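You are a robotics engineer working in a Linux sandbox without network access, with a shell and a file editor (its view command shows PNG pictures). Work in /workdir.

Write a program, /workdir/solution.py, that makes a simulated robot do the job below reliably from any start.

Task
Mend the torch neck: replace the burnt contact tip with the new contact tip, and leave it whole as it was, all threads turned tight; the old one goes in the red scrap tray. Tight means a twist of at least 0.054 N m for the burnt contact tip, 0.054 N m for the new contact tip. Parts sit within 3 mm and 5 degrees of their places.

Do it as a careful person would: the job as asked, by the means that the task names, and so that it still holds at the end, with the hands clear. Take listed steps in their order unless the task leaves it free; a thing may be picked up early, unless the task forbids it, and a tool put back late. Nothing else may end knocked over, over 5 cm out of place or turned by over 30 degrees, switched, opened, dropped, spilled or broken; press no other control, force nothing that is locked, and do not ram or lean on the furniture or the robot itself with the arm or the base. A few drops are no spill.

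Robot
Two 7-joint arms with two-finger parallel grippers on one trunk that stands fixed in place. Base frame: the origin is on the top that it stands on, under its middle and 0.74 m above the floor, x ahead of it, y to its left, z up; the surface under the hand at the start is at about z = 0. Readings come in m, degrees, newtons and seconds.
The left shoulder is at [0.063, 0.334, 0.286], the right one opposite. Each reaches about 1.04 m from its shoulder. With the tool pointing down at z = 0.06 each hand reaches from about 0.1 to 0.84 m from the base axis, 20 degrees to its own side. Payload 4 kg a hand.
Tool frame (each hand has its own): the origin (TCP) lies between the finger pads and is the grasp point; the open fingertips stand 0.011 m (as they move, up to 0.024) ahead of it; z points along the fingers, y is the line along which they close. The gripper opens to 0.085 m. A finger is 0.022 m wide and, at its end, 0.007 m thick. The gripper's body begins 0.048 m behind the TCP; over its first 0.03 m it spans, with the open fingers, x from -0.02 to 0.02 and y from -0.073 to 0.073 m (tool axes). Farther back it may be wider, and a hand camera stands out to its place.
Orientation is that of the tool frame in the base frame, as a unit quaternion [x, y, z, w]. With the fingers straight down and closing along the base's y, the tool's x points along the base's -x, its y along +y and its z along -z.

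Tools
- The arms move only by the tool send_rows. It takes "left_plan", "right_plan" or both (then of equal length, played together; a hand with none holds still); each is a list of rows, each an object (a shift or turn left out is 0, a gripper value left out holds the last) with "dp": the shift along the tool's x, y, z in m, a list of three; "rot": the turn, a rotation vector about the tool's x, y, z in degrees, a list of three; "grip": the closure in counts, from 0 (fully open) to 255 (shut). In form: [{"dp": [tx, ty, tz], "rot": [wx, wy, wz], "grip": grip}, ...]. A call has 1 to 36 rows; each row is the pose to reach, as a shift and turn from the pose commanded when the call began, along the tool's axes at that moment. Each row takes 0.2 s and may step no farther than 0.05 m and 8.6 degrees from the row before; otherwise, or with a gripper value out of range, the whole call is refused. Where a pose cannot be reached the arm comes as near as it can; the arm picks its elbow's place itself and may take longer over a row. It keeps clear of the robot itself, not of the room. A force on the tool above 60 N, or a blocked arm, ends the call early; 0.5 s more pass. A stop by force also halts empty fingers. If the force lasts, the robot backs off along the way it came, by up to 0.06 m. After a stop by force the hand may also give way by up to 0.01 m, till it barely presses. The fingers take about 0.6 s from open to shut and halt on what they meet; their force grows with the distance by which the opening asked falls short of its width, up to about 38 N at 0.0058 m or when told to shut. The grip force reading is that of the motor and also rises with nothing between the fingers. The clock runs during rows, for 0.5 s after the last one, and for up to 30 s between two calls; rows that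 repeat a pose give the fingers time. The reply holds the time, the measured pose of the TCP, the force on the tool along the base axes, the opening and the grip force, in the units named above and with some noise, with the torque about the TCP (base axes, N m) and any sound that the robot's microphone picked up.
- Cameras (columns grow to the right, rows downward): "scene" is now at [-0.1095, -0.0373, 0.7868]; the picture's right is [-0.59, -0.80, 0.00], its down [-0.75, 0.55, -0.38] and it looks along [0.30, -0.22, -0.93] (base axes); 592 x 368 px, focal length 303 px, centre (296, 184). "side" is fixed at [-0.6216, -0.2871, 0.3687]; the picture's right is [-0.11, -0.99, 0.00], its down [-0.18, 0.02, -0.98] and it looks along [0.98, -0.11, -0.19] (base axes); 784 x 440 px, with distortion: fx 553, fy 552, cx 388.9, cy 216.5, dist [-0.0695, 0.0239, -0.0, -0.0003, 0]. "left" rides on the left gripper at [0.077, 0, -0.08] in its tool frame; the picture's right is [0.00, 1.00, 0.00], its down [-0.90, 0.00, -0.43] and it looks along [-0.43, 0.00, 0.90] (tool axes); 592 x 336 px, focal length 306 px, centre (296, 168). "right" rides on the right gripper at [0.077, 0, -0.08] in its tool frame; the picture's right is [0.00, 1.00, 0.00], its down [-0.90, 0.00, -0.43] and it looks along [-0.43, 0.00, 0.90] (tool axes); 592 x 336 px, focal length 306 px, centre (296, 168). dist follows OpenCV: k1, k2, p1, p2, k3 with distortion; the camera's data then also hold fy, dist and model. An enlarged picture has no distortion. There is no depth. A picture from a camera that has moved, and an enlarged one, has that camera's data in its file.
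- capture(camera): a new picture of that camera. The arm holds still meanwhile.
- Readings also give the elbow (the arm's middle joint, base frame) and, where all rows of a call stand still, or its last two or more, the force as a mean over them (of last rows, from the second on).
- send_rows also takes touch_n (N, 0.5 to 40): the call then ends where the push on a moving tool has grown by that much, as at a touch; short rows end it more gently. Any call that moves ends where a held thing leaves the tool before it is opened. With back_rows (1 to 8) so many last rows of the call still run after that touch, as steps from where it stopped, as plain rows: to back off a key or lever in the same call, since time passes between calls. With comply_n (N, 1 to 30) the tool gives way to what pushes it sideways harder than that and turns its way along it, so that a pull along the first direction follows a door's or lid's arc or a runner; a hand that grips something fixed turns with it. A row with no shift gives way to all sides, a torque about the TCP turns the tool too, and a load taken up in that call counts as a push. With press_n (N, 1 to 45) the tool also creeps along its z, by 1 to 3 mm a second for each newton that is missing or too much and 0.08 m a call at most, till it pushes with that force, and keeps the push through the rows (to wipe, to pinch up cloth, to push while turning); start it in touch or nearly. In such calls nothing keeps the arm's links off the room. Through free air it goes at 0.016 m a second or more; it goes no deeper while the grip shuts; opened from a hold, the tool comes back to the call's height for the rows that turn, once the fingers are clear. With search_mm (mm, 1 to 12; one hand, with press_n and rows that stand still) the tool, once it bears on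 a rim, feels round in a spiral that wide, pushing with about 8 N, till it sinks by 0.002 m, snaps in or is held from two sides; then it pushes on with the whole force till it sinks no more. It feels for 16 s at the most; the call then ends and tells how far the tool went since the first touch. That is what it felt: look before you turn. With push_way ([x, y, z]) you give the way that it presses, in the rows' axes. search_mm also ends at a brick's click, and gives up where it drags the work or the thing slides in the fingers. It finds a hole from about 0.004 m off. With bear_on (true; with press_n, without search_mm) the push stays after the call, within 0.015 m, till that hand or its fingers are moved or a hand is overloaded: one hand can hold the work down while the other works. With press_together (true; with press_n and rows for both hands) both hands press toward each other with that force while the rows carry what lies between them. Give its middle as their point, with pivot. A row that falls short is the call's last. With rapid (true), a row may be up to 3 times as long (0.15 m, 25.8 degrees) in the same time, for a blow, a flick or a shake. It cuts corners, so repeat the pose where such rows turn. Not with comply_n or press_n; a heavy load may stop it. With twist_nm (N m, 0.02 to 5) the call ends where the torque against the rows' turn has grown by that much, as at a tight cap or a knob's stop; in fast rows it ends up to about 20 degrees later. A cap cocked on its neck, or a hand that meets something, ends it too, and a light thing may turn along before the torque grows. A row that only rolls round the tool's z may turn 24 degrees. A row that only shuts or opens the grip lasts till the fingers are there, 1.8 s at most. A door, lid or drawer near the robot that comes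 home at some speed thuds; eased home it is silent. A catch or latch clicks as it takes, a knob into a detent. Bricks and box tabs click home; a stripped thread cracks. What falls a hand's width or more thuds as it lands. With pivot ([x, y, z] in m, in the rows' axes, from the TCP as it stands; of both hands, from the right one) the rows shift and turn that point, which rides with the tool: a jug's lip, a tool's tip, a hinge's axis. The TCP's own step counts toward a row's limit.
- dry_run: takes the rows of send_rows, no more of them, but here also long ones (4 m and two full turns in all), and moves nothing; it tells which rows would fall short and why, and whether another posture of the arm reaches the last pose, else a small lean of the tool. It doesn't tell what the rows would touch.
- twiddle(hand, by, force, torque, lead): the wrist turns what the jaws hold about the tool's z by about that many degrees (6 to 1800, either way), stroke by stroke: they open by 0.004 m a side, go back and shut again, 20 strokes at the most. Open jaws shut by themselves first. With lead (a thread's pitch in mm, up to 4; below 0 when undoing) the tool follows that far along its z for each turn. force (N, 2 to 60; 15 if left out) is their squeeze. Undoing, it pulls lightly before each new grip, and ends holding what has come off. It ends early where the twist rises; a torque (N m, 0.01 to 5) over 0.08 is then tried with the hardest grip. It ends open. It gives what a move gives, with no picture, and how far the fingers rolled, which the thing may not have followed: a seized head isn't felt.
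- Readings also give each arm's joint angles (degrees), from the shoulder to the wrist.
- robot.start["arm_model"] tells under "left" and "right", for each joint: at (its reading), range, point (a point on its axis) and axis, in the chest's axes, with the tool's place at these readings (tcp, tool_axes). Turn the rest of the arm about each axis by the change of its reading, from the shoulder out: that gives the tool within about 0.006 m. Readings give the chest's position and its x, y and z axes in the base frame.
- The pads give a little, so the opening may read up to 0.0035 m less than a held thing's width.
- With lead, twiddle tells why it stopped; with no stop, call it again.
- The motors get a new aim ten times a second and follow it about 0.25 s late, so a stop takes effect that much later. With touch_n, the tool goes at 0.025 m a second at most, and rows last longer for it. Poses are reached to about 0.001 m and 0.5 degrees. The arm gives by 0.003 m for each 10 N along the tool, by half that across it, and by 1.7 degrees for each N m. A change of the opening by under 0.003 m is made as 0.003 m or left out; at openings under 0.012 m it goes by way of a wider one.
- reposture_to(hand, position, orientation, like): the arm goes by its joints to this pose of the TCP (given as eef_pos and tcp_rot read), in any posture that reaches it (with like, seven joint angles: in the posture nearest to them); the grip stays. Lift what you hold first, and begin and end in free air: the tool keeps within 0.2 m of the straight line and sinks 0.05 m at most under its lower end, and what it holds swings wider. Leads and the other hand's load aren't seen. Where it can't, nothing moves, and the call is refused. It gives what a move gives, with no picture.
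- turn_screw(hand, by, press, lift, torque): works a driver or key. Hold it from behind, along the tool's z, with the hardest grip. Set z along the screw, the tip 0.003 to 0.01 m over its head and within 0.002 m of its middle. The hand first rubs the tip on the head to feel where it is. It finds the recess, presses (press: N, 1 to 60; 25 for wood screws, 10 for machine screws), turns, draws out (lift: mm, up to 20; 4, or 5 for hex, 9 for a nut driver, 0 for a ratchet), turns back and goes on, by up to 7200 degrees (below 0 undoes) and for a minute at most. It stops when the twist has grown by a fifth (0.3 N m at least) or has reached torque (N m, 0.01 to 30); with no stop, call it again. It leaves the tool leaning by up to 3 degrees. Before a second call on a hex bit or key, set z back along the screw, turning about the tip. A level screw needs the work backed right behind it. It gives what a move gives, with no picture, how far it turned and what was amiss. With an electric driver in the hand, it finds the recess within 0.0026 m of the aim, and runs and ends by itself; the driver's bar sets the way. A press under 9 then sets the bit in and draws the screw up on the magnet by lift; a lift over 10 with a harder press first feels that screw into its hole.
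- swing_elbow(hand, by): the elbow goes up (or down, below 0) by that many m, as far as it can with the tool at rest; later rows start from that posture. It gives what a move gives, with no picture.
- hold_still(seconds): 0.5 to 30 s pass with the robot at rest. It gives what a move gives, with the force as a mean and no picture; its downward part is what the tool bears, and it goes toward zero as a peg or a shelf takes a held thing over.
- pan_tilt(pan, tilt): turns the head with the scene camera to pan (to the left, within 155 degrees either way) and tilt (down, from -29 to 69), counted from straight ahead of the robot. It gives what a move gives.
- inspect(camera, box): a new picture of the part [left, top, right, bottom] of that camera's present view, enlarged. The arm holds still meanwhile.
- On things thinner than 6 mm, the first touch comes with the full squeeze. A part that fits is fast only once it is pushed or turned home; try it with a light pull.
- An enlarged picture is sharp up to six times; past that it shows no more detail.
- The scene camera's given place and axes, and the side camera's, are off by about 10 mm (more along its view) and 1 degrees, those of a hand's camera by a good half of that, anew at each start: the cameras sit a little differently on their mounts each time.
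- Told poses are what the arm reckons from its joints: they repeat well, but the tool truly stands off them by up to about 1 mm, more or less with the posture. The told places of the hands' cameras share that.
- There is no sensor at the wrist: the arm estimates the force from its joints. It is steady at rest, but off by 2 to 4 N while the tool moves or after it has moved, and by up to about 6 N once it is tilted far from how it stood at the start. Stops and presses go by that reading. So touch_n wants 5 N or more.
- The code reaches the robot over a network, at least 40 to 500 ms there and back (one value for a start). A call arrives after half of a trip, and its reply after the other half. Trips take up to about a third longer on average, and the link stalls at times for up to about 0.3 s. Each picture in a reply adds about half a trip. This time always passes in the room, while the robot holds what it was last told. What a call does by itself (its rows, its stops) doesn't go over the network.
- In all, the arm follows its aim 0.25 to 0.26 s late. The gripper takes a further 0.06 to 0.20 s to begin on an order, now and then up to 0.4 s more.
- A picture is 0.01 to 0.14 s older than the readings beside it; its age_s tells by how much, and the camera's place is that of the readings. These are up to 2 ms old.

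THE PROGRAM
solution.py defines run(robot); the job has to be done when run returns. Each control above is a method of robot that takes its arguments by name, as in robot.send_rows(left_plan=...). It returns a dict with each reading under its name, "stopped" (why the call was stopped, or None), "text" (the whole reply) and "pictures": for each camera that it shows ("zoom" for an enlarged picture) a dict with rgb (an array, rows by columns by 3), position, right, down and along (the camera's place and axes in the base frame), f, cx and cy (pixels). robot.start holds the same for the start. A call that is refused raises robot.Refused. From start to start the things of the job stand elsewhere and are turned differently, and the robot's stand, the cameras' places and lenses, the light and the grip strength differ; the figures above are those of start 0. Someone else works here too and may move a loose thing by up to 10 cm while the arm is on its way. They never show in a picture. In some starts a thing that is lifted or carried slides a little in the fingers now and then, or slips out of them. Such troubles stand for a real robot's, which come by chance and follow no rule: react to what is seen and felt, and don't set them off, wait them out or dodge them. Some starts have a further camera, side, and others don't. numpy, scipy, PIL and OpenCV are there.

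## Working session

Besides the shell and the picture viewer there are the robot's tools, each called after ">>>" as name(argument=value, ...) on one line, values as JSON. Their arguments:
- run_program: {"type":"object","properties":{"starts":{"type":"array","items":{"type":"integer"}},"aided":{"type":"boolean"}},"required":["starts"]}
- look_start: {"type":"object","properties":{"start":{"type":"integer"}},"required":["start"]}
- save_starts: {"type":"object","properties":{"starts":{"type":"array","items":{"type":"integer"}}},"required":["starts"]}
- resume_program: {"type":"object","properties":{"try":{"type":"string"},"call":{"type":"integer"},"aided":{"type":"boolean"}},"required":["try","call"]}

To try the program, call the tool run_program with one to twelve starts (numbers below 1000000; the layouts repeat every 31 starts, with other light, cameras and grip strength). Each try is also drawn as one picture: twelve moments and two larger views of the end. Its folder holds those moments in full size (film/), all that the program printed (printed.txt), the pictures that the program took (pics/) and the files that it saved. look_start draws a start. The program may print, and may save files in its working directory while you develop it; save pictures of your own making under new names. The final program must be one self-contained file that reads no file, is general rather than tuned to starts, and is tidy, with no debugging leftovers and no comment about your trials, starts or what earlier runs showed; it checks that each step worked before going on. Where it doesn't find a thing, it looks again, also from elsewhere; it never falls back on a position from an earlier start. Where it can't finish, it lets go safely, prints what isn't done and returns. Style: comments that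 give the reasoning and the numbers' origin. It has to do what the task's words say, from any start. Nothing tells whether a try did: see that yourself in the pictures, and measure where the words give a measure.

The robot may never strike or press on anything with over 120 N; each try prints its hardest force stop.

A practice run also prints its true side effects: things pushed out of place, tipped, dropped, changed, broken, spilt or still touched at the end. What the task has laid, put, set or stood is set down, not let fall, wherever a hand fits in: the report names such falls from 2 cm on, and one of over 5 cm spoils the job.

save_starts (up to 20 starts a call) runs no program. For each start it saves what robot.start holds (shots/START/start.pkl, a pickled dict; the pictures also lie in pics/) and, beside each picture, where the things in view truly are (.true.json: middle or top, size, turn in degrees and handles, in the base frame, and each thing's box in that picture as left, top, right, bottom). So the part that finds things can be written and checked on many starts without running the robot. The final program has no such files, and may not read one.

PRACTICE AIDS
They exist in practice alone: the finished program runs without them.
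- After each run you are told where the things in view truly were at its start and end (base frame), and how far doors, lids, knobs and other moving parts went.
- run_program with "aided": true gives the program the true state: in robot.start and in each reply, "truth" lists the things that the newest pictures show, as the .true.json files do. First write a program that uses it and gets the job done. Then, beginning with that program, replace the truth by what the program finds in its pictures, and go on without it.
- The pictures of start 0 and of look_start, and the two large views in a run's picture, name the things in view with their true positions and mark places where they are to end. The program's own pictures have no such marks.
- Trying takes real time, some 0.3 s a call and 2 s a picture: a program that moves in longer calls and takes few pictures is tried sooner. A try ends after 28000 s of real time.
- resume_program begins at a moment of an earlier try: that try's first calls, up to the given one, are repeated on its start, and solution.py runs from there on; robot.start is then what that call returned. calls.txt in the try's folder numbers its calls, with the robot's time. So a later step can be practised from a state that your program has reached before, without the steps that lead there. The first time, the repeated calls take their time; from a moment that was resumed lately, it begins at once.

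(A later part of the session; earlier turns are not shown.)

```bash
cd /workdir && sed -n 800,1205p solution.py
```

```text
        """TCP, tool axes, and a point and the direction of each joint's axis."""
        angles = np.atleast_2d(joints) - self.zero
        axes, shift = np.broadcast_to(np.eye(3), (len(angles), 3, 3)), 0
        points, ways = np.empty((2, len(angles), 7, 3))
        for i in range(7):
            points[:, i], ways[:, i] = axes @ self.points[i] + shift, axes @ self.ways[i]
            axes = axes @ Rotation.from_rotvec(angles[:, i, None] * self.ways[i]).as_matrix()
            shift = points[:, i] - axes @ self.points[i]
        return axes @ self.tcp + shift, axes @ self.tool, points, ways

    def posture(self, tcp, tool, swivel=0.0):
        """Joint angles for these tool poses, and how far (rad) they keep from their stops; below 0 if out of reach.

        The third joint swivels the elbow out of the upright plane and is given. Newton's method aims
        the tool with five others, and the last one then rolls it."""
        out, free = tcp - WRIST_SETBACK * tool[..., 2] - self.shoulder, [0, 1, 3, 4, 5]
        joints = np.tile(np.radians([0, 35, 0, 90, 0, 55, 0]), (len(tcp), 1))     # elbow up, tool straight down
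        joints[:, 0], joints[:, 2] = self.ways[0, 2] * np.arctan2(out[:, 1], out[:, 0]), swivel
        for _ in range(14):
            now_tcp, now_tool, points, ways = self.forward(joints)
            aim = now_tool[..., 2]
            miss = np.hstack([tcp - now_tcp, WRIST_SETBACK * (tool[..., 2] - aim)])
            rates = np.concatenate([np.cross(ways, now_tcp[:, None] - points),
                                    np.cross(ways, WRIST_SETBACK * aim[:, None])], axis=2)[:, free]
            damped = rates @ rates.transpose(0, 2, 1) + 1e-5 * np.eye(5)
            change = np.linalg.solve(damped, rates @ miss[..., None])[..., 0]
            joints[:, free] += change * np.minimum(1, 0.4 / (np.abs(change).max(1, keepdims=True) + 1e-9))
        joints[:, 6] = np.arctan2((np.cross(now_tool[..., 0], tool[..., 0]) * ways[:, 6]).sum(1),
                                  (now_tool[..., 0] * tool[..., 0]).sum(1))
        joints = wrapped(joints)
        slack = np.minimum(joints - self.limits[:, 0], self.limits[:, 1] - joints).min(1)
        return joints, np.where(np.linalg.norm(miss, axis=1) < 0.001, slack, -1.0)

    def easy_posture(self, solids, tcp, tool):
        """A posture for a few poses close together, clear of stops and solids and with the elbow as high as that
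        allows. It is given for the first of them; None if there is none."""
        for swivel in np.radians([0, -15, 15, -30, 30, -45, 45]):
            joints, slack = self.posture(tcp, tool, swivel)
            points = self.forward(joints)[2]
            if slack.min() > JOINT_MARGIN and self.links_clearance(solids, points[:, 3], points[:, 5]).min() > 0.005:
                return joints[0]
        return None

    def raised_elbow(self, tcp, tool):
        """Elbow and wrist with the elbow at its highest, and the slack (m) that the arm then has.

        The elbow's limit keeps the wrist 0.243 m from the shoulder, the wrist bends 117 degrees, and the
        arm can't get round the pole, which it meets 115 degrees from straight ahead. Margins are kept from these."""
        wrist = tcp - WRIST_SETBACK * tool[..., 2]
        span = np.linalg.norm(wrist - self.shoulder, axis=-1, keepdims=True)
        out = (wrist - self.shoulder) / span
        rise = UP - out[..., 2:] * out
        along = (span ** 2 + self.upper_arm ** 2 - self.forearm ** 2) / (2 * span)
        aside = np.sqrt(np.maximum(self.upper_arm ** 2 - along ** 2, 0))
        elbow = self.shoulder + along * out + aside * rise / (np.linalg.norm(rise, axis=-1, keepdims=True) + 1e-9)
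        bend = np.arccos(np.clip(((wrist - elbow) * tool[..., 2]).sum(-1) / self.forearm, -1, 1))
        swing = np.abs(np.arctan2(out[..., 1], out[..., 0]))
        slack = np.min([span[..., 0] - 0.265, self.upper_arm + self.forearm - 0.02 - span[..., 0],
                        0.2 * (np.radians(110) - bend), 0.4 * (np.radians(115) - swing)], axis=0)
        return elbow, wrist, slack

    def links_clearance(self, solids, elbow, wrist):
        """Upper arm and forearm are taken as rows of balls of 60 mm radius."""
        shares = np.linspace(0, 1, 6)[:, None, None]
        balls = np.concatenate([elbow + 0.5 * shares * (self.shoulder - elbow), elbow + shares * (wrist - elbow)])
        return np.min([solid.distance(balls).min(0) for solid in solids], axis=0) - 0.06

    def solids(self, joints, opening):
        tcp, tool, points, _ = self.forward(joints)
        return [*self.column, Solid.rod(self.shoulder, points[0, 3], 0.056),
                Solid(points[0, 3], [0.062] * 3, rounding=0.062), Solid.rod(points[0, 3], points[0, 5], 0.054),
                *[solid.moved(tcp[0], tool[0]) for solid in HAND_BODY + finger_solids(opening)]]


@functools.cache
def hand_skins(opening):
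    """Points on the hand's surface, piece by piece: dense on the fingers, which go into the tight places."""
    return ([solid.skin(0.004 if i % 5 < 2 else 0.01) for i, solid in enumerate(finger_solids(opening))]
            + [solid.grown(0.002).skin(0.016) for solid in HAND_BODY])


def clearance(solids, skins, tcp, tool, enough, overhead=1.0):
    """The least distance from the skins to the solids at each tool pose, counted up to `enough`."""
    middles = np.array([skin.mean(0) for skin in skins])
    radii = np.array([np.linalg.norm(skin - middle, axis=1).max() for skin, middle in zip(skins, middles)])
    turned = tool.transpose(0, 2, 1)
    middles = tcp[:, None] + middles @ turned
    least = np.full(len(tcp), enough)
    for solid in solids:
        rough = solid.distance(middles)
        least = np.minimum(least, np.where(rough.min(1) < 0, rough.min(1) - 0.005, enough))
        for k in np.flatnonzero((rough - radii < least[:, None]).any(0)):
            near = np.flatnonzero((rough[:, k] - radii[k] < least) & (least > -0.005))
            if len(near):
                gaps = solid.distance(tcp[near, None] + skins[k] @ turned[near], overhead)
                least[near] = np.minimum(least[near], gaps.min(1))
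    return least


def travel(start, goal):
    """Roughly how far the hand's outermost parts go between two postures."""
    return np.linalg.norm((goal - start) * JOINT_LEVERS, axis=-1)


def trace(corners, step):
    """Postures along straight legs between the corners, about a step (m) apart. The corners are among them."""
    return np.vstack([corners[:1]] + [np.linspace(a, b, int(travel(a, b) / step) + 2)[1:]
                                      for a, b in zip(corners, corners[1:])])


def detours(chain, start, goal, count, spread, rng):
    """Courses from one posture to another over two random corners, one near each end and mostly above it."""
    ends = np.array([start, goal])
    shares = rng.uniform(0, 0.5, (count, 2, 3)) * (rng.random((count, 2, 3)) < 0.6)
    blends = (ends + (ends[::-1] - ends) * shares[..., [0, 0, 0, 0, 1, 1, 2]]).reshape(-1, 7)
    tcp, tool, _, _ = chain.forward(blends)
    size, lift = (np.repeat(rng.random((count, 1)), 2, 0) * most for most in (spread, 0.25))
    top = chain.forward(ends)[0][:, 2:].max() + size * lift
    tcp[:, :2] += size * rng.normal(0, 0.08, (len(tcp), 2))
    tcp[:, 2:] += (top - tcp[:, 2:]) * np.minimum(1, 2.5 * rng.random(size.shape))
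    leans = np.cross(tool[..., 2], -UP) * np.minimum(size, 1) * rng.random(size.shape)
    leans += size * rng.normal(0, 0.15, tcp.shape)
    corners, slack = chain.posture(tcp, Rotation.from_rotvec(leans).as_matrix() @ tool, blends[:, 2])
    corners[:, 6] = blends[:, 6]
    pairs = corners.reshape(-1, 2, 7)[slack.reshape(-1, 2).min(1) > JOINT_MARGIN]
    return [np.array([start, *pair, goal]) for pair in pairs]


def batches_of_courses(chain, trail, goal, rng):
    """Ever bolder courses from the trail's first posture. The last go back along it, to get out of a tight place."""
    yield [np.array([trail[0], goal])]
    for count, spread in ((50, 0.5), (120, 1.0), (250, 1.5)):
        yield detours(chain, trail[0], goal, count, spread, rng)
    yield [np.vstack([trail[:back], course]) for back in range(2, len(trail), 3)
           for course in detours(chain, trail[back], goal, 15, 1.0, rng)]


def plan_route(chain, solids, skins, trail, goal, keep_low, rng):
    """The corners of a short way to the goal that touches nothing, or None. The trail has the latest postures."""
    for courses in batches_of_courses(chain, trail, goal, rng):
        found = []
        for course in courses:
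            tcp, tool, points, _ = chain.forward(trace(course, 0.014))
            cost = travel(course[:-1], course[1:]).sum() + 2 * keep_low * tcp[:, 2].max()
            if any(cost > best for best, _ in found):
                continue
            gaps = np.minimum(clearance(solids + chain.column, skins, tcp, tool, 0.025),
                              chain.links_clearance(solids, points[:, 3], points[:, 5]) + 0.005)
            # The wanted gap grows from what the two ends have to 25 mm.
            steps = np.arange(len(gaps))
            wanted = np.minimum(0.025, np.minimum(gaps[0] + 0.002 * steps, gaps[-1] + 0.002 * steps[::-1]))
            lack = (wanted - gaps).max()
            if np.all(gaps > np.minimum(wanted - 0.001, 0.5 * wanted)) and (len(course) > 2 or lack < 0.003):
                found.append((cost + 25 * lack, course))
        if found:
            return min(found, key=lambda entry: entry[0])[1][1:]
    return None


# ---------------------------------------------------------------- ways to hold a part

@dataclasses.dataclass(eq=False)
class Hold:
    """The tool's pose in a part's frame, with the opening before and after the jaws shut."""
    tcp: np.ndarray
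    tool: np.ndarray
    opening: float
    width: float

    @property
    def slant(self):
        """Degrees between the fingers and the part's axis; 0 is straight from its upper end."""
        return angle_between(-self.tool[:, 2], UP)

    def at(self, middles, frames):
        """The tool's poses for a part at these places and with these axes."""
        return middles + frames @ self.tcp, frames @ self.tool


def shank_hold(part, slant, dip):
    """Pads on the shank, as low as the collar allows. Their lowest corner reaches `dip` past the axis."""
    cos, sin = np.cos(np.radians(slant)), np.sin(np.radians(slant))
    tool = frame([-sin, 0, -cos], np.array([cos, 0, -sin]))
    pad = Solid.spanning(-PAD_HALF_WIDTH, PAD_HALF_WIDTH, 0, 0, -PAD_LENGTH, 0).skin(0.0005) @ tool.T
    fingertip = np.array([-dip - pad[:, 0].min(), 0, 0])
    # In the plane of the pads a collar is 7.5 mm wide to each side; they keep 2.5 mm above it.
    fingertip[2] = part.shank[0] + 0.0025 - pad[np.abs(pad[:, 0] + fingertip[0]) < 0.0075, 2].min()
    opening = round(part.width + 0.014, 3)      # 7 mm to each side covers any error of aim, and keeps the hand slim
    return Hold(fingertip - fingertip_lead(part.width) * tool[:, 2], tool, opening, part.width)


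def top_hold(part):
    return shank_hold(part, 0, PAD_HALF_WIDTH)


def slanted_holds(part, slants=(50, 54, 46, 58, 42, 62)):
    """Holds that take a lying part off the bench. With these slants the hand leans about as far there as it
    does when the part is upright."""
    return [shank_hold(part, slant, part.width / 2 - 0.0011) for slant in slants]


def spun_frames(pose, step=15):
    """A turned part may be held from any side: all round if it is upright, else from near above."""
    if upright(pose):
        return np.array([frame(pose[1], level(spin)) for spin in range(0, 360, step)])
    return np.array([turn(pose[1], spin) @ frame(pose[1], UP) for spin in (0, 5, -5, 10, -10)])


def room(chain, solids, tcp, tool, openings, enough=0.012):
    """The least gap that hand and arm keep at each pose. Heights are known well and the hand comes down
    by feel, so a gap over something's top counts sixfold."""
    elbow, wrist, slack = chain.raised_elbow(tcp, tool)
    least = np.minimum(np.minimum(0.5 * slack, chain.links_clearance(solids, elbow, wrist) - 0.005), enough)
    for opening in openings:
        alive = np.flatnonzero(least > -0.005)
        gaps = clearance(solids + chain.column, hand_skins(opening), tcp[alive], tool[alive], enough, 6.0)
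        least[alive] = np.minimum(least[alive], gaps)
    return least


def free_grips(chain, solids, part, pose):
    """Grips that lift a lying part out of a tight place, best first, as (worth, tcp, tool, hold).

    Random grips are bred toward the most room. The pads may take any cylindrical stretch or the two
    end faces, a little off centre or askew, since shutting jaws draw the part into line."""
    rng, axes, found = np.random.default_rng(0), frame(pose[1], UP), []
    skin = np.vstack([solid.skin(0.003) for solid in part.solids])
    kinds = [(2 * radius, (low, high), 0) for low, high, radius in part.cylinders if 2 * radius > 0.009]
    kinds.append((part.length, (0, 0), 90))
    for (width, (low, high), across), flip, spare in itertools.product(kinds, (0, 180), (0.004, 0.007)):
        opening = min(round(width + 2 * spare, 3), FULL_OPENING)
        square = frame([-1, 0, 0], -UP) @ turn(UP, across + flip)
        bearing_line = np.outer(np.linspace(low, high, 12) if not across else [-width / 2, width / 2], UP)
        # Genes: slant, lean and skew (degrees), and the fingertips' place in the part's frame.
        middle = [(angle_between(pose[1], UP) - 90) * (not across), 0, 0, -0.003, 0, (low + high) / 2]
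        spread = np.array([8 if across else 22, 16, 8, 0.002, 0.004 if across else 0.001, 0.002 if across else 0.008])
        genes = middle + spread * rng.normal(size=(600, 6))
        for generation in range(5):
            tool = Rotation.from_euler('ZXY', genes[:, [1, 2, 0]], degrees=True).as_matrix() @ square

            def from_fingertips(points):
                return np.moveaxis((points - genes[:, None, 3:]) @ tool, -1, 0)
            x, y, z = from_fingertips(bearing_line)
            borne = ((np.abs(x) < PAD_HALF_WIDTH - 0.0015) & (z < -0.0015)).mean(1)
            x, y, z = from_fingertips(skin)
            swept = (np.abs(x) < PAD_HALF_WIDTH + 0.0015) & (z < 0.0015)
            valid = borne > 0.9 if across else borne * (high - low) >= min(0.005, 0.9 * (high - low))
            if not across:
                valid &= ~(swept & (np.hypot(skin[:, 0], skin[:, 1]) > width / 2 + 0.001)).any(1)
            keep = np.flatnonzero(valid & (np.abs(genes[:, 2]) < 22))
            if not len(keep):
                break
            tcp = pose[0] + (genes[keep, 3:] - fingertip_lead(width) * tool[keep, :, 2]) @ axes.T
            gaps = np.minimum(room(chain, solids, tcp, axes @ tool[keep], (opening, width), 0.007),
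                              opening / 2 - (np.abs(y) * swept).max(1)[keep])
            firmness = np.minimum(borne[keep] * (high - low), 0.012) if not across else 0.006
            # Room comes first: 1 mm of it is worth 7 mm more of the part between the pads, or 33 degrees of skew.
            worth = gaps + 0.15 * firmness - 3e-5 * np.abs(genes[keep, :3]) @ [0.3, 0.5, 1]
            order = np.argsort(-worth)[:10]
            best, best_tool = genes[keep[order[0]]], tool[keep[order[0]]]
            offspring = np.repeat(genes[keep[order]], 15, 0)
            offspring += 0.4 * 0.75 ** generation * spread * rng.normal(size=offspring.shape)
            genes = np.vstack([genes[keep[order]], offspring])
        else:
            if gaps[order[0]] > 0.0005:
                held_tool = turn(UP, best[1]) @ turn([0, 1, 0], best[0] * (not across)) @ square
                fingertips = best[3:] - held_tool[:, 1] * (best[3:] @ held_tool[:, 1])
                hold = Hold(fingertips - fingertip_lead(width) * held_tool[:, 2], held_tool, opening, width)
                found.append((worth[order[0]], tcp[order[0]], axes @ best_tool, hold))
    return sorted(found, key=lambda grip: -grip[0])


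# ---------------------------------------------------------------- what is known of the workplace

class Bench:
    def __init__(self):
        self.clamp = self.leaflet = self.holder = self.tray = None    # each (x, y, yaw)
        self.robot = POLE + HEAD
        self.wall = []
        self.parts = {}             # the pose of each part whose place is known
        self.last_seen = {}         # and where the others last were
        self.sightings = collections.defaultdict(list)      # the close-ups of each part where it now is
        self.overviews = []
        self.surface = self.spots = np.zeros((0, 3))

    def forget(self, part):
        """Takes a part's place as no longer known, and returns where it last was."""
        if part in self.parts:
            self.last_seen[part], self.sightings[part] = self.parts.pop(part), []
        return self.last_seen.get(part)

    def solids(self, *without):
        solids = self.robot + self.wall
        for shape, pose in ((CLAMP, self.clamp), (NECK, self.clamp), (LEAFLET, self.leaflet),
                            (HOLDER, self.holder), (TRAY, self.tray)):
            if pose is not None and shape not in without:
                solids = solids + [solid.placed(pose) for solid in shape]
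        for part, pose in self.parts.items():
            if part not in without:
                solids = solids + part.solids_at(pose)
        return solids

    def gap_at(self, points, *without):
        return np.min([solid.distance(points) for solid in self.solids(*without)], axis=0)

    def standing_screens(self):
        """The tall things, behind which a part may be hidden."""
        return [solid.placed(self.clamp) for solid in CLAMP[1:4] + NECK] + self.board()

    def board(self, margin=0.0):
        return [] if self.leaflet is None else [LEAFLET[0].grown(margin).placed(self.leaflet)]

    def floor_at(self, points):
        """The height of what a part would rest on at these points. Nothing 2 cm above them counts."""
        floors = np.zeros(len(points))
        if self.leaflet is not None:
            # A part may lean on the lowest 5 cm of the board.
            across, back, _ = ((points - self.leaflet * [1, 1, 0]) @ turn(UP, self.leaflet[2])).T
            on_board = (np.abs(across) < BOARD_HALF) & (back < 0.1)
            floors = np.clip(back * np.tan(np.radians(BOARD_SLOPE)), 0, 0.05) * on_board
        for shape, pose in ((CLAMP, self.clamp), (HOLDER, self.holder), (TRAY, self.tray)):
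            for solid in shape if pose is not None else ():
                top = solid.centre[2] + solid.half[2]
                over = solid.placed(pose).distance(points * [1, 1, 0] + solid.centre[2] * UP) < 0
                floors = np.maximum(floors, top * (over & (points[:, 2] > top - 0.02)))
        return floors

    def landing(self, view, point, height):
        """Where the line of sight to a point first comes within this height of what lies under it."""
        sight = view.on_level(view.project(point), np.arange(0.13, 0, -0.001)[:, None])
        return sight[np.argmax(sight[:, 2] <= self.floor_at(sight) + height)]

    def over_neck(self, pose):
        """The clamp's block keeps the middle of any part that lies on the bench farther off than this."""
        return np.linalg.norm(pose[0][:2] - self.clamp[:2]) < 0.02

    def in_tray(self, point):
        return TRAY[0].placed(self.tray).distance(point * [1, 1, 0]) < -0.002

    def map_spots(self, columns):
        """Places on the bench where something may be set down: seen to be wood, and 6 cm from the bench's
        edge, from other people's things and from whatever no picture shows."""
        grid = pose_grid(self.clamp, 0.5, 0.01, [0.0])
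        known = np.min([self.gap_at(grid)] + [solid.distance(grid) for solid in columns], axis=0) < 0.02
        wood = np.max([view.votes('wood', grid, 1)[0] for view in self.overviews], axis=0) > 0.3
        side = int(np.sqrt(len(grid)))
        inland = distance_transform_edt(np.pad((known | wood).reshape(side, side), 1))[1:-1, 1:-1] * 0.01
        self.surface, self.spots = grid[inland.ravel() > 0.02], grid[wood & (inland.ravel() > 0.06)]

    def bears(self, point):
        """Whether the point is over the bench. The mapped surface ends 2 cm short of the edge."""
        return np.linalg.norm(self.surface[:, :2] - point[:2], axis=1).min() < 0.035

    def open_spots(self, gap, *without):
        return self.spots[self.gap_at(self.spots + 0.003 * UP, *without) > gap]

    def wall_off(self, arm_solids):
        """Behind the leaflet there may be a wall. Stay short of the leaflet's back, or of where the robot
        already was."""
        if self.leaflet is None:
            return
        back = level(self.clamp[2] + 90)
        back *= np.sign(back[:2] @ (self.leaflet[:2] - self.clamp[:2]))
        things = arm_solids + [solid.placed(self.leaflet) for solid in LEAFLET]
        farthest = max((solid.skin(0.05) @ back).max() for solid in things)
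        self.wall = [Solid(back * (farthest + 0.5), [0.5, 2, 2], turn(UP, bearing(back)))]


def best_turns(chain, solids, hold, pose, enough=0.02):
    """The tool's poses for a hold on a part at this pose, with the room that each has; roomiest first.
    The turns to either side count a little too, since the pose may yet be corrected."""
    tcp, tool = hold.at(pose[0], spun_frames(pose, 10))
    gaps = room(chain, solids, tcp, tool, (hold.opening, hold.width), enough)
    if upright(pose):
        gaps = 0.7 * gaps + 0.3 * np.minimum(gaps, np.minimum(np.roll(gaps, 1), np.roll(gaps, -1)))
    return [(gaps[i], tcp[i], tool[i]) for i in np.argsort(-gaps.round(4), kind='stable')]


def staging_poses(chain, bench, part, holds, near, shunned=()):
    """Poses on the open bench from which one of these holds can take the part, best first and unlike each other.

    The part may roll a little when it is let go, so the neighbouring headings must do as well."""
    spots, headings, solids = bench.open_spots(0.025, part), np.arange(0, 360, 15), bench.solids(part)
    lying = [part.lying(np.zeros(3), heading) for heading in headings]
    middles = (spots[:, None] + lying[0][0] + np.zeros((len(headings), 1))).reshape(-1, 3)
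    frames = np.tile([frame(axis, UP) for _, axis in lying], (len(spots), 1, 1))
    holds = [min(holds, key=lambda hold: hold.slant), max(holds, key=lambda hold: hold.slant)]
    each = [room(chain, solids, *hold.at(middles, frames), [hold.opening], 0.03) for hold in holds]
    gaps = np.max(each, axis=0).reshape(len(spots), len(headings))
    gaps = 0.5 * gaps + 0.5 * np.minimum(gaps, np.minimum(np.roll(gaps, 1, 1), np.roll(gaps, -1, 1)))
    way = np.linalg.norm(spots - near * [1, 1, 0], axis=1) + np.linalg.norm(spots[:, :2] - bench.clamp[:2], axis=1)
    worth = np.where(gaps > 0.006, gaps - 0.02 * way[:, None], -np.inf).ravel()

    def strike(pose):
        worth[(np.linalg.norm(middles - pose[0], axis=1) < 0.035) & (frames[..., 2] @ pose[1] > 0.9)] = -np.inf
    for pose in shunned:
        strike(pose)
    while np.isfinite(worth.max(initial=-np.inf)):
        i = np.argmax(worth)
        pose, hold = (middles[i], frames[i, :, 2]), holds[int(each[1][i] > each[0][i])]
        strike(pose)
        rolled = np.array([turn(UP, by) @ frames[i] for by in (0, -10, 10)])
        if chain.easy_posture(solids, *hold.at(pose[0], rolled)) is not None:
            yield pose
```

```bash
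cd /workdir && sed -n 1205,1560p solution.py
```

```text
# ---------------------------------------------------------------- the working hand

class Setback(Exception):
    """Something went otherwise than planned; the step can be tried again."""


class NoWay(Setback):
    """The arm found no clear way to where it was to go."""


class Hand:
    def __init__(self, robot, side, bench):
        self.robot, self.side, self.bench = robot, side, bench
        self.chain = Chain(robot.start, side)
        self.rng = np.random.default_rng(0)
        self.part = self.hold = None    # what it holds, and how
        self.trail = []                 # the postures that it came by, latest first
        self.camera_error, self.tint = np.zeros(6), None
        self.lens = View(robot.start['pictures'][side], None)
        self.note(robot.start)

    def note(self, reply):
        self.told, self.stopped = reply['text'], reply['stopped']
        self.read(reply)

    def read(self, reply):
        self.tcp = np.array(reply[self.side + '_eef_pos'])
        self.tool = Rotation.from_quat(reply[self.side + '_tcp_rot']).as_matrix()
        self.joints = np.radians(reply[self.side + '_joint angles'])
        self.width = reply[self.side + '_gripper_width']

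    # ---- jaws

    def rest(self):
        """Lets the arm come to rest. The jaws shut further if their load has slipped out."""
        self.read(self.robot.hold_still(seconds=0.5))
        if self.part and self.width < self.part.width / 2:
            part, self.part = self.part, None
            self.bench.last_seen[part] = self.part_pose()
            raise Setback(f'the {part.name} slipped out of the fingers')

    def moved(self, reply):
        self.note(reply)
        if self.part and (self.stopped or self.width < self.part.width / 2):
            self.rest()

    def send(self, rows, **options):
        self.moved(self.robot.send_rows(**{self.side + '_plan': rows}, **options))

    def part_pose(self):
        axes = self.tool @ self.hold.tool.T
        return self.tcp - axes @ self.hold.tcp, axes[:, 2]

    def set_opening(self, opening):
        if abs(opening - self.width) > 0.001:
            self.send([{'grip': int(np.clip(round(255 * (1 - opening / FULL_OPENING)), 0, 255))}])

    def grasp(self, part, hold):
        self.send([{'grip': 255}])
        if self.width < part.width - 0.0055:    # the pads give by up to 3.5 mm
            self.set_opening(hold.opening)
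            return False
        self.part, self.hold = part, hold
        self.bench.forget(part)
        return True

    def release(self):
        self.bench.parts[self.part], self.part = self.part_pose(), None
        self.set_opening(max(self.hold.opening, self.width + 0.01))

    def skins(self):
        skins = hand_skins(round(self.width, 3))
        if self.part:
            skins = skins + [(solid.skin(0.005) - self.hold.tcp) @ self.hold.tool for solid in self.part.solids]
        return skins

    # ---- short moves

    def rows(self, tcps, tools):
        """Rows count from the pose last commanded. Reckoning them from the measured one makes up for the sag."""
        turns = Rotation.from_matrix(self.tool.T @ tools).as_rotvec(degrees=True)
        return [{'dp': list(shift), 'rot': list(rot)} for shift, rot in zip((tcps - self.tcp) @ self.tool, turns)]

    def straight_rows(self, tcp, tool, step):
        """Rows of this length to a pose, turning at most 8 degrees each."""
        whole = Rotation.from_matrix(self.tool.T @ tool).as_rotvec()
        count = max(min(np.linalg.norm(tcp - self.tcp) / step, 36), np.degrees(np.linalg.norm(whole)) / 8, 1)
        shares = np.linspace(0, 1, int(np.ceil(count)) + 1)[1:, None]
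        tools = self.tool @ Rotation.from_rotvec(shares * whole).as_matrix()
        return self.rows(self.tcp + shares * (tcp - self.tcp), tools)

    def allows(self, rows):
        """Whether the robot, which keeps its own distance from its body, would follow these rows."""
        return 'every row is in reach' in self.robot.dry_run(**{self.side + '_plan': rows})['text']

    def slide(self, tcp, tool=None, step=0.02, **options):
        """A short straight move. The joints stick within a millimetre, so fine aiming is done on the way."""
        self.send(self.straight_rows(tcp, self.tool if tool is None else tool, step), **options)

    def feel(self, tcp, force=6.0):
        """Goes straight there unless it touches something first, and returns how far short it stopped.

        The force reading drifts by 2 to 4 N in motion, so an early touch is tried again, harder."""
        way = unit(tcp - self.tcp)
        self.slide(tcp, step=0.002, touch_n=force)
        if self.stopped and (tcp - self.tcp) @ way > 0.007:
            self.slide(tcp, step=0.002, touch_n=force + 3)
        return (tcp - self.tcp) @ way

    def feel_in(self):
        """Feels round in a spiral till the held part sinks into its place. It finds that from 5 mm off."""
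        self.send([{}] * 2, press_n=6, search_mm=5, push_way=list(-UP @ self.tool))

    def way_out(self, tcp, tool, opening, length, *without):
        """The roomier way to or from a grip: along the fingers, or upward within the plane of the pads."""
        ways = [-length * tool[:, 2], length * unit(UP - tool[:, 1] * tool[2, 1])]
        gaps = [clearance(self.bench.solids(*without), hand_skins(opening), np.linspace(tcp, tcp + way, 8)[1:],
                          np.tile(tool, (7, 1, 1)), 0.008).min() for way in ways]
        return ways[int(gaps[1] > gaps[0] + 0.001)]

    def withdraw(self, length, *without):
        self.slide(self.tcp + self.way_out(self.tcp, self.tool, round(self.width, 3), length, *without))

    # ---- long moves

    def efforts(self, tcps, tools):
        """How far the arm has to go to each of these poses."""
        return travel(self.joints, self.chain.posture(np.array(tcps), np.array(tools))[0])

    def ranked(self, turns, least=0.003, plenty=0.012, like=None):
        """Of these (gap, tcp, tool), the poses with enough room: any with the axes `like` first, then the handiest."""
        turns = [option for option in turns if option[0] > least]
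        if not turns:
            return []
        gaps, tcps, tools = zip(*turns)
        costs = self.efforts(tcps, tools) - 80 * np.minimum(gaps, plenty)
        if like is not None:
            costs -= 100 * (np.abs(np.array(tools) - like).max((1, 2)) < 0.08)
        return [turns[i][1:] for i in np.argsort(costs)]

    def swing(self, joints, tcp, tool):
        """One leg of a route. Close to its own body the robot refuses to go by its joints, but follows rows."""
        self.trail = [self.joints] + self.trail[:15]
        try:
            self.moved(self.robot.reposture_to(hand=self.side, position=list(tcp), like=list(np.degrees(joints)),
                                               orientation=list(Rotation.from_matrix(tool).as_quat())))
        except self.robot.Refused:
            tcps, tools, _, _ = self.chain.forward(trace(np.array([self.joints, joints]), 0.013))
            shares = np.linspace(0, 1, len(tcps))[:, None]
            rows = self.rows(tcps + (1 - shares) * (self.tcp - tcps[0]) + shares * (tcp - tcps[-1]), tools)[1:]
            if len(rows) > 36 or not self.allows(rows):
                return False
            self.send(rows)
        if self.stopped:
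            raise Setback(f'the arm was stopped on its way ({self.stopped})')
        return True

    def go(self, tcp, tool, then=None):
        """Goes there by a clear route. True if it got there, and can slide on to the point `then`.

        Where the robot refuses a leg, the next route keeps wider of its body."""
        solids, then = [BENCH] + self.bench.solids(), tcp if then is None else then
        goal = self.chain.easy_posture(solids, np.array([tcp, then]), np.array([tool, tool]))
        for wider in (0, 0.015, 0.03) if goal is not None else ():
            body = [solid.grown(wider) for solid in self.bench.robot + self.chain.column] if wider else []
            corners = plan_route(self.chain, solids + body, self.skins(), [self.joints] + self.trail, goal,
                                 self.part is not None, self.rng)
            if corners is None:
                break
            if all(self.swing(*corner) for corner in zip(corners[:-1], *self.chain.forward(corners)[:2])):
                if self.swing(goal, tcp, tool):
                    return then is tcp or self.allows(self.straight_rows(then, tool, 0.02))
        return False

    def go_to_one(self, options, purpose):
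        """Tries the options (hover point, tool axes, final point, anything) in turn, and returns the one taken."""
        for option in itertools.islice(options, 12):
            if self.go(*option[:3]):
                return option
        raise NoWay(f'found no way to {purpose}')

    def begin_turn(self, hover, point, opening, spans, *without):
        """Hovers upright where the hand has room, at the point, to turn by one of these spans (degrees, to the
        left above 0). Returns its axes and that span."""
        tools = np.array([pointing_down(yaw) for yaw in range(0, 360, 10)])
        points = np.tile(point, (len(tools), 1))
        gaps = room(self.chain, self.bench.solids(*without), points, tools, [opening], 0.03)
        gaps[self.chain.posture(points, tools)[1] < JOINT_MARGIN] = -1
        for span in spans:
            least = np.min([np.roll(gaps, -np.sign(span) * k) for k in range(abs(span) // 10 + 1)], axis=0)
            for _, tool in self.ranked(zip(least, points, tools), 0.002, 0.015)[:6:2]:
                stroke = np.array([turn(UP, share * span) @ tool for share in np.linspace(0, 1, 9)])
                if self.go(hover, tool) and self.allows(self.rows(points[:9], stroke)):
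                    return tool, span
        raise NoWay('found no room to turn the hand over the neck')

    # ---- its camera

    def view(self, picture, calibrated):
        """The told TCP and the nominal mount place the camera more steadily than the picture's own data."""
        if self.tint is None:
            self.tint = bench_tint(picture)
        view = View(picture, self.tint)
        tool = view.axes @ CAMERA_AXES.T
        view.position = self.tcp + tool @ CAMERA_PLACE
        view.screens = [solid.moved(self.tcp, tool).grown(0.0005 if calibrated else 0.006)
                        for solid in finger_solids(self.width)]
        view.screens += [solid.grown(0.002) for solid in self.bench.robot + self.chain.column]
        return view.remounted(self.camera_error) if calibrated else view

    def overview(self, calibrated=True):
        self.rest()
        view = self.view(self.robot.capture(camera=self.side)['pictures'][self.side], calibrated)
        if self.part:
            view.screens += [solid.grown(0.004) for solid in self.part.solids_at(self.part_pose())]
        return view

    def close_up(self, point, radius, calibrated=True):
        """An enlarged picture of what lies within the radius of a point."""
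        self.rest()
        self.lens.position, self.lens.axes = self.tcp + self.tool @ CAMERA_PLACE, self.tool @ CAMERA_AXES
        window = self.lens.remounted(self.camera_error).window(point, radius)
        return self.view(self.robot.inspect(camera=self.side, box=window)['pictures']['zoom'], calibrated)

    def look_at(self, point, reach, avoiding=()):
        """Brings the camera to where it sees all round the point, steeply, and not as the given views did."""
        leans = [np.eye(3)] + [turn(level(way), lean) for lean in (18, 36) for way in range(0, 360, 45)]
        tools = np.array([lean @ pointing_down(yaw) for lean in leans for yaw in range(0, 360, 30)] * 2)
        distances = np.repeat([reach, reach + 0.08], len(tools) // 2)
        sights = tools @ turn([0, 1, 0], -18)[:, 2]     # a little above the picture's middle, clear of the fingers
        eyes = point - distances[:, None] * sights
        tcps = eyes - tools @ CAMERA_PLACE
        solids = self.bench.solids()
        gaps = room(self.chain, solids, tcps, tools, [round(self.width, 3)], 0.02)
        around, efforts = point + ring(0.018, 0.004, n=8), self.efforts(tcps, tools)
        screens = [solid for solid in solids + self.chain.column if solid.distance(point) > 0.002]

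        def cost(i):
            """In metres of the hand's travel: near, steep, roomy, unscreened and fresh views are worth a detour."""
            return (efforts[i] + 2 * distances[i] + 1.5 * sights[i, 2] - 10 * gaps[i]
                    + 1.5 * hidden(around, eyes[i], screens).mean()
                    + sum(angle_between(sights[i], point - view.position) < 22 for view in avoiding))
        order = sorted(np.flatnonzero((gaps > 0.008) & (sights[:, 2] < -0.7)), key=cost)
        self.go_to_one(((tcps[i], tools[i], None) for i in order), 'look there')


# ---------------------------------------------------------------- looking round

class Scout:
    """Keeps what is known of the bench up to date, with the head's camera and the working hand's."""

    def __init__(self, robot):
        self.robot, self.bench, self.hand = robot, Bench(), None
        self.chains = {side: Chain(robot.start, side) for side in ('left', 'right')}
        self.scene_tint = None

    # ---- the workplace

    def arm_solids(self, side, reply):
        return self.chains[side].solids(np.radians(reply[side + '_joint angles']), reply[side + '_gripper_width'])

    def scene_view(self, picture, reply):
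        if self.scene_tint is None:
            self.scene_tint = bench_tint(picture)
        view = View(picture, self.scene_tint)
        arms = self.arm_solids('left', reply) + self.arm_solids('right', reply)
        view.screens = [solid.grown(0.006) for solid in POLE + arms]
        return view

    def scene_views(self, pan, around=None):
        """The head's picture with this pan, and an enlarged one round a point.

        The head's camera is off by up to 3 cm, and differently with each pan; the clamp shows by how much."""
        reply = self.robot.pan_tilt(pan=float(np.clip(pan, -150, 150)), tilt=68)    # the head's stops are at 155 and 69
        views = [self.scene_view(self.robot.capture(camera='scene')['pictures']['scene'], reply)]
        if around is not None:
            zoom = self.robot.inspect(camera='scene', box=views[0].window(around, 0.24))
            views.append(self.scene_view(zoom['pictures']['zoom'], reply))
        clamp = self.bench.clamp
        if clamp is not None:
            seen, score = search(views, clamp_template, pose_grid(clamp, 0.056, 0.008, clamp[2:]), 0.008, 2)
            for view in views if score > 0.25 else ():
                view.position += (clamp - seen) * [1, 1, 0]
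        return views

    def survey(self):
        bench, start = self.bench, self.robot.start
        clamp = find_clamp([self.scene_view(start['pictures']['scene'], start)])
        for pan in (0, -50, 50, -100, 100):
            if clamp is None:
                clamp = find_clamp(self.scene_views(pan))
        if clamp is None:
            raise Setback("didn't find the torch neck in its clamp")

        # An arm can't point down within 0.25 m of its own shoulder, so the farther one works.
        side, idle = ('left', 'right') if clamp[1] < 0 else ('right', 'left')
        self.hand = Hand(self.robot, side, bench)
        bench.robot = POLE + HEAD + self.arm_solids(idle, self.park(idle))
        pan = pan_toward(clamp)
        ahead = self.scene_views(pan, clamp * [1, 1, 0])
        closer = find_clamp(ahead)
        bench.clamp = clamp if closer is None else closer
        views = self.scene_views(pan + 70) + self.scene_views(pan - 70) + ahead
        bench.leaflet, bench.tray = find_leaflet(views[:3], bench.clamp), find_tray(views)
        bench.wall_off(self.arm_solids(side, start))
        bench.parts[NOZZLE] = NOZZLE.standing(bench.clamp, NOZZLE_SEAT)
        bench.overviews = views

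    def park(self, side):
        """Turns the idle arm out to its own side, upper arm upright, so that it is slim and out of the way.
        Should it meet something, it goes back to where it was."""
        before = list(self.robot.start[side + '_joint angles'])
        for joints in ([-90, 8, 0, 97, 0, 75, before[6]], before):
            tcp, tool, _, _ = self.chains[side].forward(np.radians(joints))
            with contextlib.suppress(self.robot.Refused):
                reply = self.robot.reposture_to(hand=side, position=list(tcp[0]), like=joints,
                                                orientation=list(Rotation.from_matrix(tool[0]).as_quat()))
                if not reply['stopped']:
                    return reply
        return self.robot.hold_still(seconds=0.5)

    def calibrate(self):
        """Measures the clamp and the hand camera's mount together, then the things round the clamp."""
        bench, hand = self.bench, self.hand
        torch, overviews, close_ups = bench.clamp * [1, 1, 0], [], []
        # A little toward its own shoulder, the open hand has more room beside the idle arm.
        foot = torch + 0.03 * level(bearing(hand.chain.shoulder - torch))
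        tool, span = hand.begin_turn(foot + 0.29 * UP, foot + 0.29 * UP, FULL_OPENING, (130, -130, 90, -90, 60, -60))
        # Two heights tell the camera's error along its view. At the lower, the fingertips clear the nozzle by 5 cm.
        for share, height in ((0, 0.29), (0.5, 0.21), (1, 0.29)):
            if share:
                hand.go(foot + height * UP, turn(UP, share * span) @ tool)
            overviews.append(hand.overview(calibrated=False))
            close_ups.append(hand.close_up(torch + 0.06 * UP, 0.095, calibrated=False))
        near = pose_grid(bench.clamp, 0.024, 0.008, bench.clamp[2] + np.array([-5, 0, 5]))
        error, clamp, support = fit_camera_and_clamp(close_ups, search(close_ups, clamp_template, near, 0.008, 5)[0])
        if support < 0.6:
            raise Setback("couldn't measure the clamp")
        hand.camera_error = error

        shift = (clamp - bench.clamp) * [1, 1, 0]
        for view in bench.overviews:
            view.position += shift
        overviews = [view.remounted(error) for view in overviews]
        bench.clamp, bench.overviews = clamp, bench.overviews + overviews
        bench.parts = {part: part.standing(clamp, part.seat) for part in (NOZZLE, OLD_TIP)}
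        bench.holder, bench.tray = find_holder(overviews), find_tray(bench.overviews)
        if bench.leaflet is not None:
            near = pose_grid(bench.leaflet + shift, 0.02, 0.01, bench.leaflet[2] + np.arange(-6, 7, 3))
            bench.leaflet = search(bench.overviews, leaflet_template, near, 0.01, 3)[0]
        bench.map_spots(hand.chain.column)

    # ---- loose things

    def look_round(self, hints, centre, reach):
```

```bash
cd /workdir && sed -n 1560,1860p solution.py
```

```text
    def look_round(self, hints, centre, reach):
        """Yields places with the hand camera's picture of each: the hints first, then the bench round the centre.
        That begins 12 cm out, just past where someone may have moved a thing."""
        bench = self.bench

        def places():
            yield from hints
            unseen = bench.spots
            while len(unseen):
                spot = unseen[np.argmin(np.abs(np.linalg.norm(unseen - centre, axis=1) - 0.12))]
                unseen = unseen[np.linalg.norm(unseen - spot, axis=1) > 0.7 * reach]
                yield spot

        for spot in itertools.islice(places(), 16):
            try:
                self.hand.look_at(spot, reach)
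            except NoWay:
                continue
            overview = self.hand.overview()
            if bench.holder is None:
                bench.holder = find_holder([overview])
            tray = find_tray([overview])    # it is loose, and may have been moved
            if tray is not None and overview.shows(place(rectangle(*TRAY_HALF, 0, 0.02), tray)).mean() > 0.7:
                bench.tray = tray
            yield spot, overview

    def locate_tray(self, last=None):
        centre = (self.bench.clamp if last is None else last) * [1, 1, 0]
        for _, overview in self.look_round([] if last is None else [centre], centre, 0.3):
            self.bench.tray = find_tray([overview])
            if self.bench.tray is not None:
                return
        raise Setback("didn't find the scrap tray")

    def candidates(self, part, views):
        """Points where these views show a patch that could be the part, and that no known thing accounts for."""
        bench, points = self.bench, []
        others = bench.standing_screens() + [solid.grown(0.004) for other, pose in bench.parts.items()
                                             if other is not part for solid in other.solids_at(pose)]
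        for view, look in itertools.product(views, part.marks):
            if look == 'pale':
                view = view.over_bench(bench.board(0.008))
            for point in view.blobs(look, 0.6 * part.width, 1.2e-4, 2.5 * part.width * part.length):
                point = bench.landing(view, point, 0.6 * part.width)
                if bench.bears(point) and not hidden(point, view.position, others):
                    points.append(point)
        return distinct(points, 0.025)

    def close_up(self, part, point):
        view = self.hand.close_up(point, 0.75 * part.length)
        view.screens += self.bench.standing_screens()
        return view

    def locate(self, part):
        """Finds a part: where it last was, then wherever a picture hints at it, then all round."""
        bench, tried = self.bench, []
        last = bench.forget(part)
        if last is not None and bench.over_neck(last) and self.rise_on_neck(part, last) is not None:
            return
        centre = (bench.clamp if last is None else last[0]) * [1, 1, 0]

        def hints():
            if last is None:
                yield from self.candidates(part, bench.overviews[::-1])[:3]
            yield centre
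            yield from self.candidates(part, self.scene_views(pan_toward(centre), centre))[:3]

        for spot, overview in self.look_round(hints(), centre, 0.22):
            points = [point for point in self.candidates(part, [overview])
                      if sum(np.linalg.norm(point - other) < 0.02 for other in tried) < 2]
            for point in by_distance(points, spot)[:2]:
                tried.append(point)
                if not overview.shows(point + ring(0.6 * part.length, 0.0)).all():
                    with contextlib.suppress(NoWay):
                        self.hand.look_at(point, 0.22, [overview])
                        overview = self.hand.overview()
                        point = by_distance(self.candidates(part, [overview]) or [point], point)[0]
                view = self.close_up(part, point)
                pose = recognise(view, part, point, bench)
                if pose is not None:
                    bench.parts[part], bench.sightings[part] = pose, [view]
                    return
        raise Setback(f"didn't find the {part.name}")

    def look_again(self, part):
        """Measures a part anew from where the hand is, if that shows it. It must still be about where it was."""
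        bench = self.bench
        pose = bench.parts[part]
        view = self.close_up(part, pose[0])
        if view.shows(pose[0] + np.vstack(part.silhouette(pose)[1]) @ any_frame(pose[1]).T).mean() < 0.3:
            return
        lean = 0.1 if upright(pose) else 4
        alone, support = fit_part([view], part, pose, (0.003, 0.003, 0.001), lean)
        # Against things of its own colour it has little outline, so the right colour counts too.
        enough = 0.2 if colour_share(view, part, alone) > 0.7 else 0.38
        if support < enough or np.linalg.norm(alone[0] - pose[0]) > 0.006:
            bench.forget(part)
            raise Setback(f'the {part.name} is no longer where it was')
        if upright(pose) or np.linalg.norm(alone[0] - pose[0]) > 0.003 or angle_between(alone[1], pose[1]) > 6:
            bench.sightings[part], bench.parts[part] = [view], alone
        else:
            bench.sightings[part].append(view)
            bench.parts[part] = fit_part(bench.sightings[part], part, alone, 0.002, lean, (0.002, 0.001, 0.0006))[0]

    def rise_on_neck(self, part, last):
        """How far above its seat a part stands on the neck, as seen from above; None if it isn't there."""
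        bench, hand = self.bench, self.hand
        seat = part.standing(bench.clamp, part.seat)
        expected = np.clip(last[0][2] - seat[0][2], 0, 0.02)
        bench.parts[part] = part.standing(bench.clamp, part.seat + expected)
        hand.set_opening(top_hold(part).opening)
        turns = best_turns(hand.chain, bench.solids(), top_hold(part), (seat[0] + (part.length + expected) * UP, UP))
        hand.go_to_one(((tcp, tool, None) for tcp, tool in hand.ranked(turns)[::2]), 'look at the neck')
        view = hand.close_up(seat[0] + part.length / 3 * UP, 0.035)
        pose, support = best_fit(fit_part([view], part, (seat[0] + rise * UP, UP), (0.0004, 0.0004, 0.004), 0.1)
                                 for rise in (0, 0.006, 0.012, 0.018))
        if support < 0.55 and part is NOZZLE:
            # Loose, it lolls by up to 6 degrees, which moves its mouth by 8 mm. The jaws will set it straight.
            pose = part.standing(bench.clamp, NOZZLE_LOOSE)
            support = max(fit_part([view], part, (pose[0] + aside, UP), 0.002, 0.1)[1] for aside in ring(0.006, 0, n=8))
        if support < 0.55:
            bench.forget(part)
            return None
        rise = pose[0][2] - seat[0][2]
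        bench.parts[part] = part.standing(bench.clamp, part.seat + rise)
        return rise

    def tray_holds(self, part):
        """Whether a patch of the part's size shows against the tray's red floor."""
        self.hand.look_at(self.bench.tray * [1, 1, 0], 0.22)
        patches = self.hand.overview().blobs('not red', 0.01, 6e-5, 2.5 * part.width * part.length)
        return any(self.bench.in_tray(patch) for patch in patches)

    def is_bare(self, spot):
        """Whether the hand's camera sees nothing but wood round this spot. Shadows' edges spoil a few points."""
        points = spot + np.vstack([ring(radius, 0.004, n=16) for radius in (0.007, 0.014, 0.021)])
        votes, _ = self.hand.overview().votes('wood', points, 1)
        return np.mean(votes < -0.3) < 0.12

    def measure_hold(self):
        """Where the held tip really sits in the fingers. Its shank mirrors them, so a fit may be weak though it
        is right; only a clearly better one elsewhere shows that the tip has slid or swung."""
        hand = self.hand
        middle, axis = hand.part_pose()
        view = hand.close_up(middle, 0.032)
        pose, support = fit_part([view], hand.part, (middle, axis), 0.002, 4)
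        if support < 0.65:
            guesses = [(middle + slid * way, turn(hand.tool[:, 1], swung) @ axis)
                       for way in (-axis, hand.tool[:, 2]) for slid in (0, 0.005, 0.01) for swung in (0, -15, 15)]
            other, better = best_fit(fit_part([view], hand.part, guess, 0.004, 10) for guess in guesses)
            pose, support = (other, better) if better > support + 0.2 else (pose, support)
        if support > 0.55:
            axes = frame(pose[1], (hand.tool @ hand.hold.tool.T)[:, 0])
            hand.hold = dataclasses.replace(hand.hold, tcp=(hand.tcp - pose[0]) @ axes, tool=axes.T @ hand.tool)

    def neck_offset(self):
        """How far to the side the neck's top seems from here. The held tip is seen with the same errors, so
        they cancel. Along the line of sight one picture tells too little."""
        expected = NECK_RING.standing(self.bench.clamp, NECK_RING.seat)
        view = self.hand.close_up(expected[0], 0.012)
        view.screens += self.hand.part.solids_at(self.hand.part_pose())
        pose, support = fit_part([view], NECK_RING, expected, 0.002, 0.1, (0.003, 0.0015, 0.0008, 0.0005))
        aside = unit(np.cross(UP, expected[0] - view.position))
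        return aside * ((pose[0] - expected[0]) @ aside) * (support > 0.5)


# ---------------------------------------------------------------- the job

class Job:
    """Each step begins from what is known at the time, so that it can be begun again after a setback."""

    def __init__(self, robot):
        self.robot, self.scout = robot, Scout(robot)
        self.bench = self.scout.bench
        self.staged = []    # poses in which a part was laid out before
        # How the hand was turned when it drew a part off the neck and when it stood it on the bench.
        # Doing both alike on the way back leaves the part turned as it was.
        self.drawn_with, self.stood_with = {}, {}
        self.neck_bare = False      # whether the burnt tip is out
        self.loose_rise = None      # how high the new tip seemed to stand before it was screwed in

    @property
    def hand(self):
        return self.scout.hand

    def find(self, part):
        """The part's pose, after a search if it has moved or was dropped."""
        if part not in self.bench.parts:
            self.scout.locate(part)
        return self.bench.parts[part]

    # ---- taking things

    def take(self, part, grips):
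        """Shuts the jaws on a part with the first of these grips (tcp, tool, hold) that the arm can reach.
        Returns the way back out."""
        bench, hand = self.bench, self.hand
        if not grips:
            raise Setback(f'found no room to grip the {part.name}')
        before = bench.parts[part]
        length = 0.04 + part.length / 2 * upright(before)
        hand.set_opening(grips[0][2].opening)
        hover, tool, tcp, hold = hand.go_to_one(
            ((tcp + hand.way_out(tcp, tool, hold.opening, length, part), tool, tcp, hold) for tcp, tool, hold in grips),
            f'take the {part.name}')
        hand.set_opening(hold.opening)

        if not bench.over_neck(before):
            # Someone may have moved it while the arm was on its way.
            self.scout.look_again(part)
        after = bench.parts[part]
        swing = np.eye(3) if upright(before) else turn(UP, bearing(after[1]) - bearing(before[1]))
        back, tcp, tool = swing @ (hover - tcp), after[0] + swing @ (tcp - before[0]), swing @ tool
        hand.slide(tcp + back * (1 - 0.02 / length), tool, step=0.005)
        if hand.feel(tcp, 8) > 0.003 or not hand.grasp(part, hold):
            hand.slide(hover)
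            bench.forget(part)
            raise Setback(f'missed the {part.name}')
        return back

    def take_upright(self, part):
        hand, hold, stood = self.hand, top_hold(part), self.stood_with.pop(part, None)
        turns = best_turns(hand.chain, self.bench.solids(part, NEW_TIP, OLD_TIP, NECK), hold, (self.find(part)[0], UP))
        self.take(part, [(tcp, tool, hold) for tcp, tool in hand.ranked(turns, like=stood)[::2]])
        if stood is not None:
            self.drawn_with[part] = self.drawn_with[part] @ stood.T @ hand.tool

    def pick_up(self, part, *kinds):
        """Lifts a part off the bench: with the first kind of holds that there is room for, else any way that works."""
        bench, hand, scout = self.bench, self.hand, self.scout
        pose = self.find(part)
        if upright(pose):
            self.take_upright(part)
            hand.slide(hand.tcp + 0.015 * UP)
            return
        if bench.gap_at(pose[0], part) < 0.05:
            # In a tight place a second view, from another side, pins it down better.
            hand.look_at(pose[0], 0.2, bench.sightings[part])
            scout.look_again(part)
        pose, solids = bench.parts[part], bench.solids(part)

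        def grips():
            for holds in kinds:
                # Room counts most, then the holds' own order, then level jaws.
                roomy = [(gap - 0.001 * rank - 0.03 * abs(tool[2, 1]), tcp, tool, hold)
                         for rank, hold in enumerate(holds)
                         for gap, tcp, tool in best_turns(hand.chain, solids + [LOW_BENCH], hold, pose, 0.012)
                         if gap > 0.005]
                yield sorted(roomy, key=lambda grip: -grip[0])[:4]
            yield sorted(free_grips(hand.chain, [BENCH] + solids, part, pose),
                         key=lambda grip: 0.002 * hand.efforts([grip[1]], [grip[2]])[0] - grip[0])

        for choice in filter(None, grips()):
            with contextlib.suppress(NoWay):
                back = self.take(part, [grip[1:] for grip in choice])
                hand.slide(hand.tcp + 0.7 * back)
                return
        raise NoWay(f'found no way to grip the {part.name}')

    def neck_holds(self, part, goal):
        """The slanted holds with which the hand has room to stand this part upright on the neck."""
        solids = self.bench.solids(NEW_TIP, OLD_TIP, NOZZLE, NECK)
        holds = slanted_holds(part)
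        gaps = [min(best_turns(self.hand.chain, solids, hold, goal)[0][0], 0.012) for hold in holds]
        return [hold for hold, gap in zip(holds, gaps) if gap > max(gaps) - 0.002]

    def bring_to_neck(self, part, goal, height):
        """Brings a part upright to this height over its goal. A lying one is taken with the fingers aslant; where
        there is no room for that, it is first laid out in the open, if need be by way of a steeper hold."""
        bench, hand = self.bench, self.hand
        kinds = self.neck_holds(part, goal), slanted_holds(part, (74, 82, 90, 98))
        for _ in range(4):
            if hand.part is None:
                self.pick_up(part, *kinds)
            if hand.hold.slant < 66 and hand.hold.width == part.width:
                if part is NEW_TIP:
                    self.scout.measure_hold()
                turns = best_turns(hand.chain, bench.solids(NEW_TIP, NECK), hand.hold, goal)
                turns = hand.ranked(turns, 0.004, 0.018, self.drawn_with.get(part))
                with contextlib.suppress(NoWay):
                    hand.go_to_one(((tcp + height * UP, tool, tcp) for tcp, tool in turns[::2]), 'the neck')
                    return
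            try:
                self.lay_out(part, kinds[0])
            except NoWay:
                self.lay_out(part, kinds[1])
        raise Setback(f"couldn't get the right grip on the {part.name}")

    # ---- setting things down

    def lower(self, tcp, tool):
        """Lowers the held part by feel and lets go. It may have slid out by 2 cm, and so touch down early.
        The hand then backs off far enough to clear its top."""
        hand, part = self.hand, self.hand.part
        hand.slide(tcp + 0.028 * UP, tool)
        if hand.feel(tcp - 0.005 * UP) > 0.029:
            raise Setback(f'something is in the way of the {part.name}')
        hand.release()
        hand.withdraw(0.075 if part is NOZZLE else 0.05, part)

    def set_down(self, options):
```

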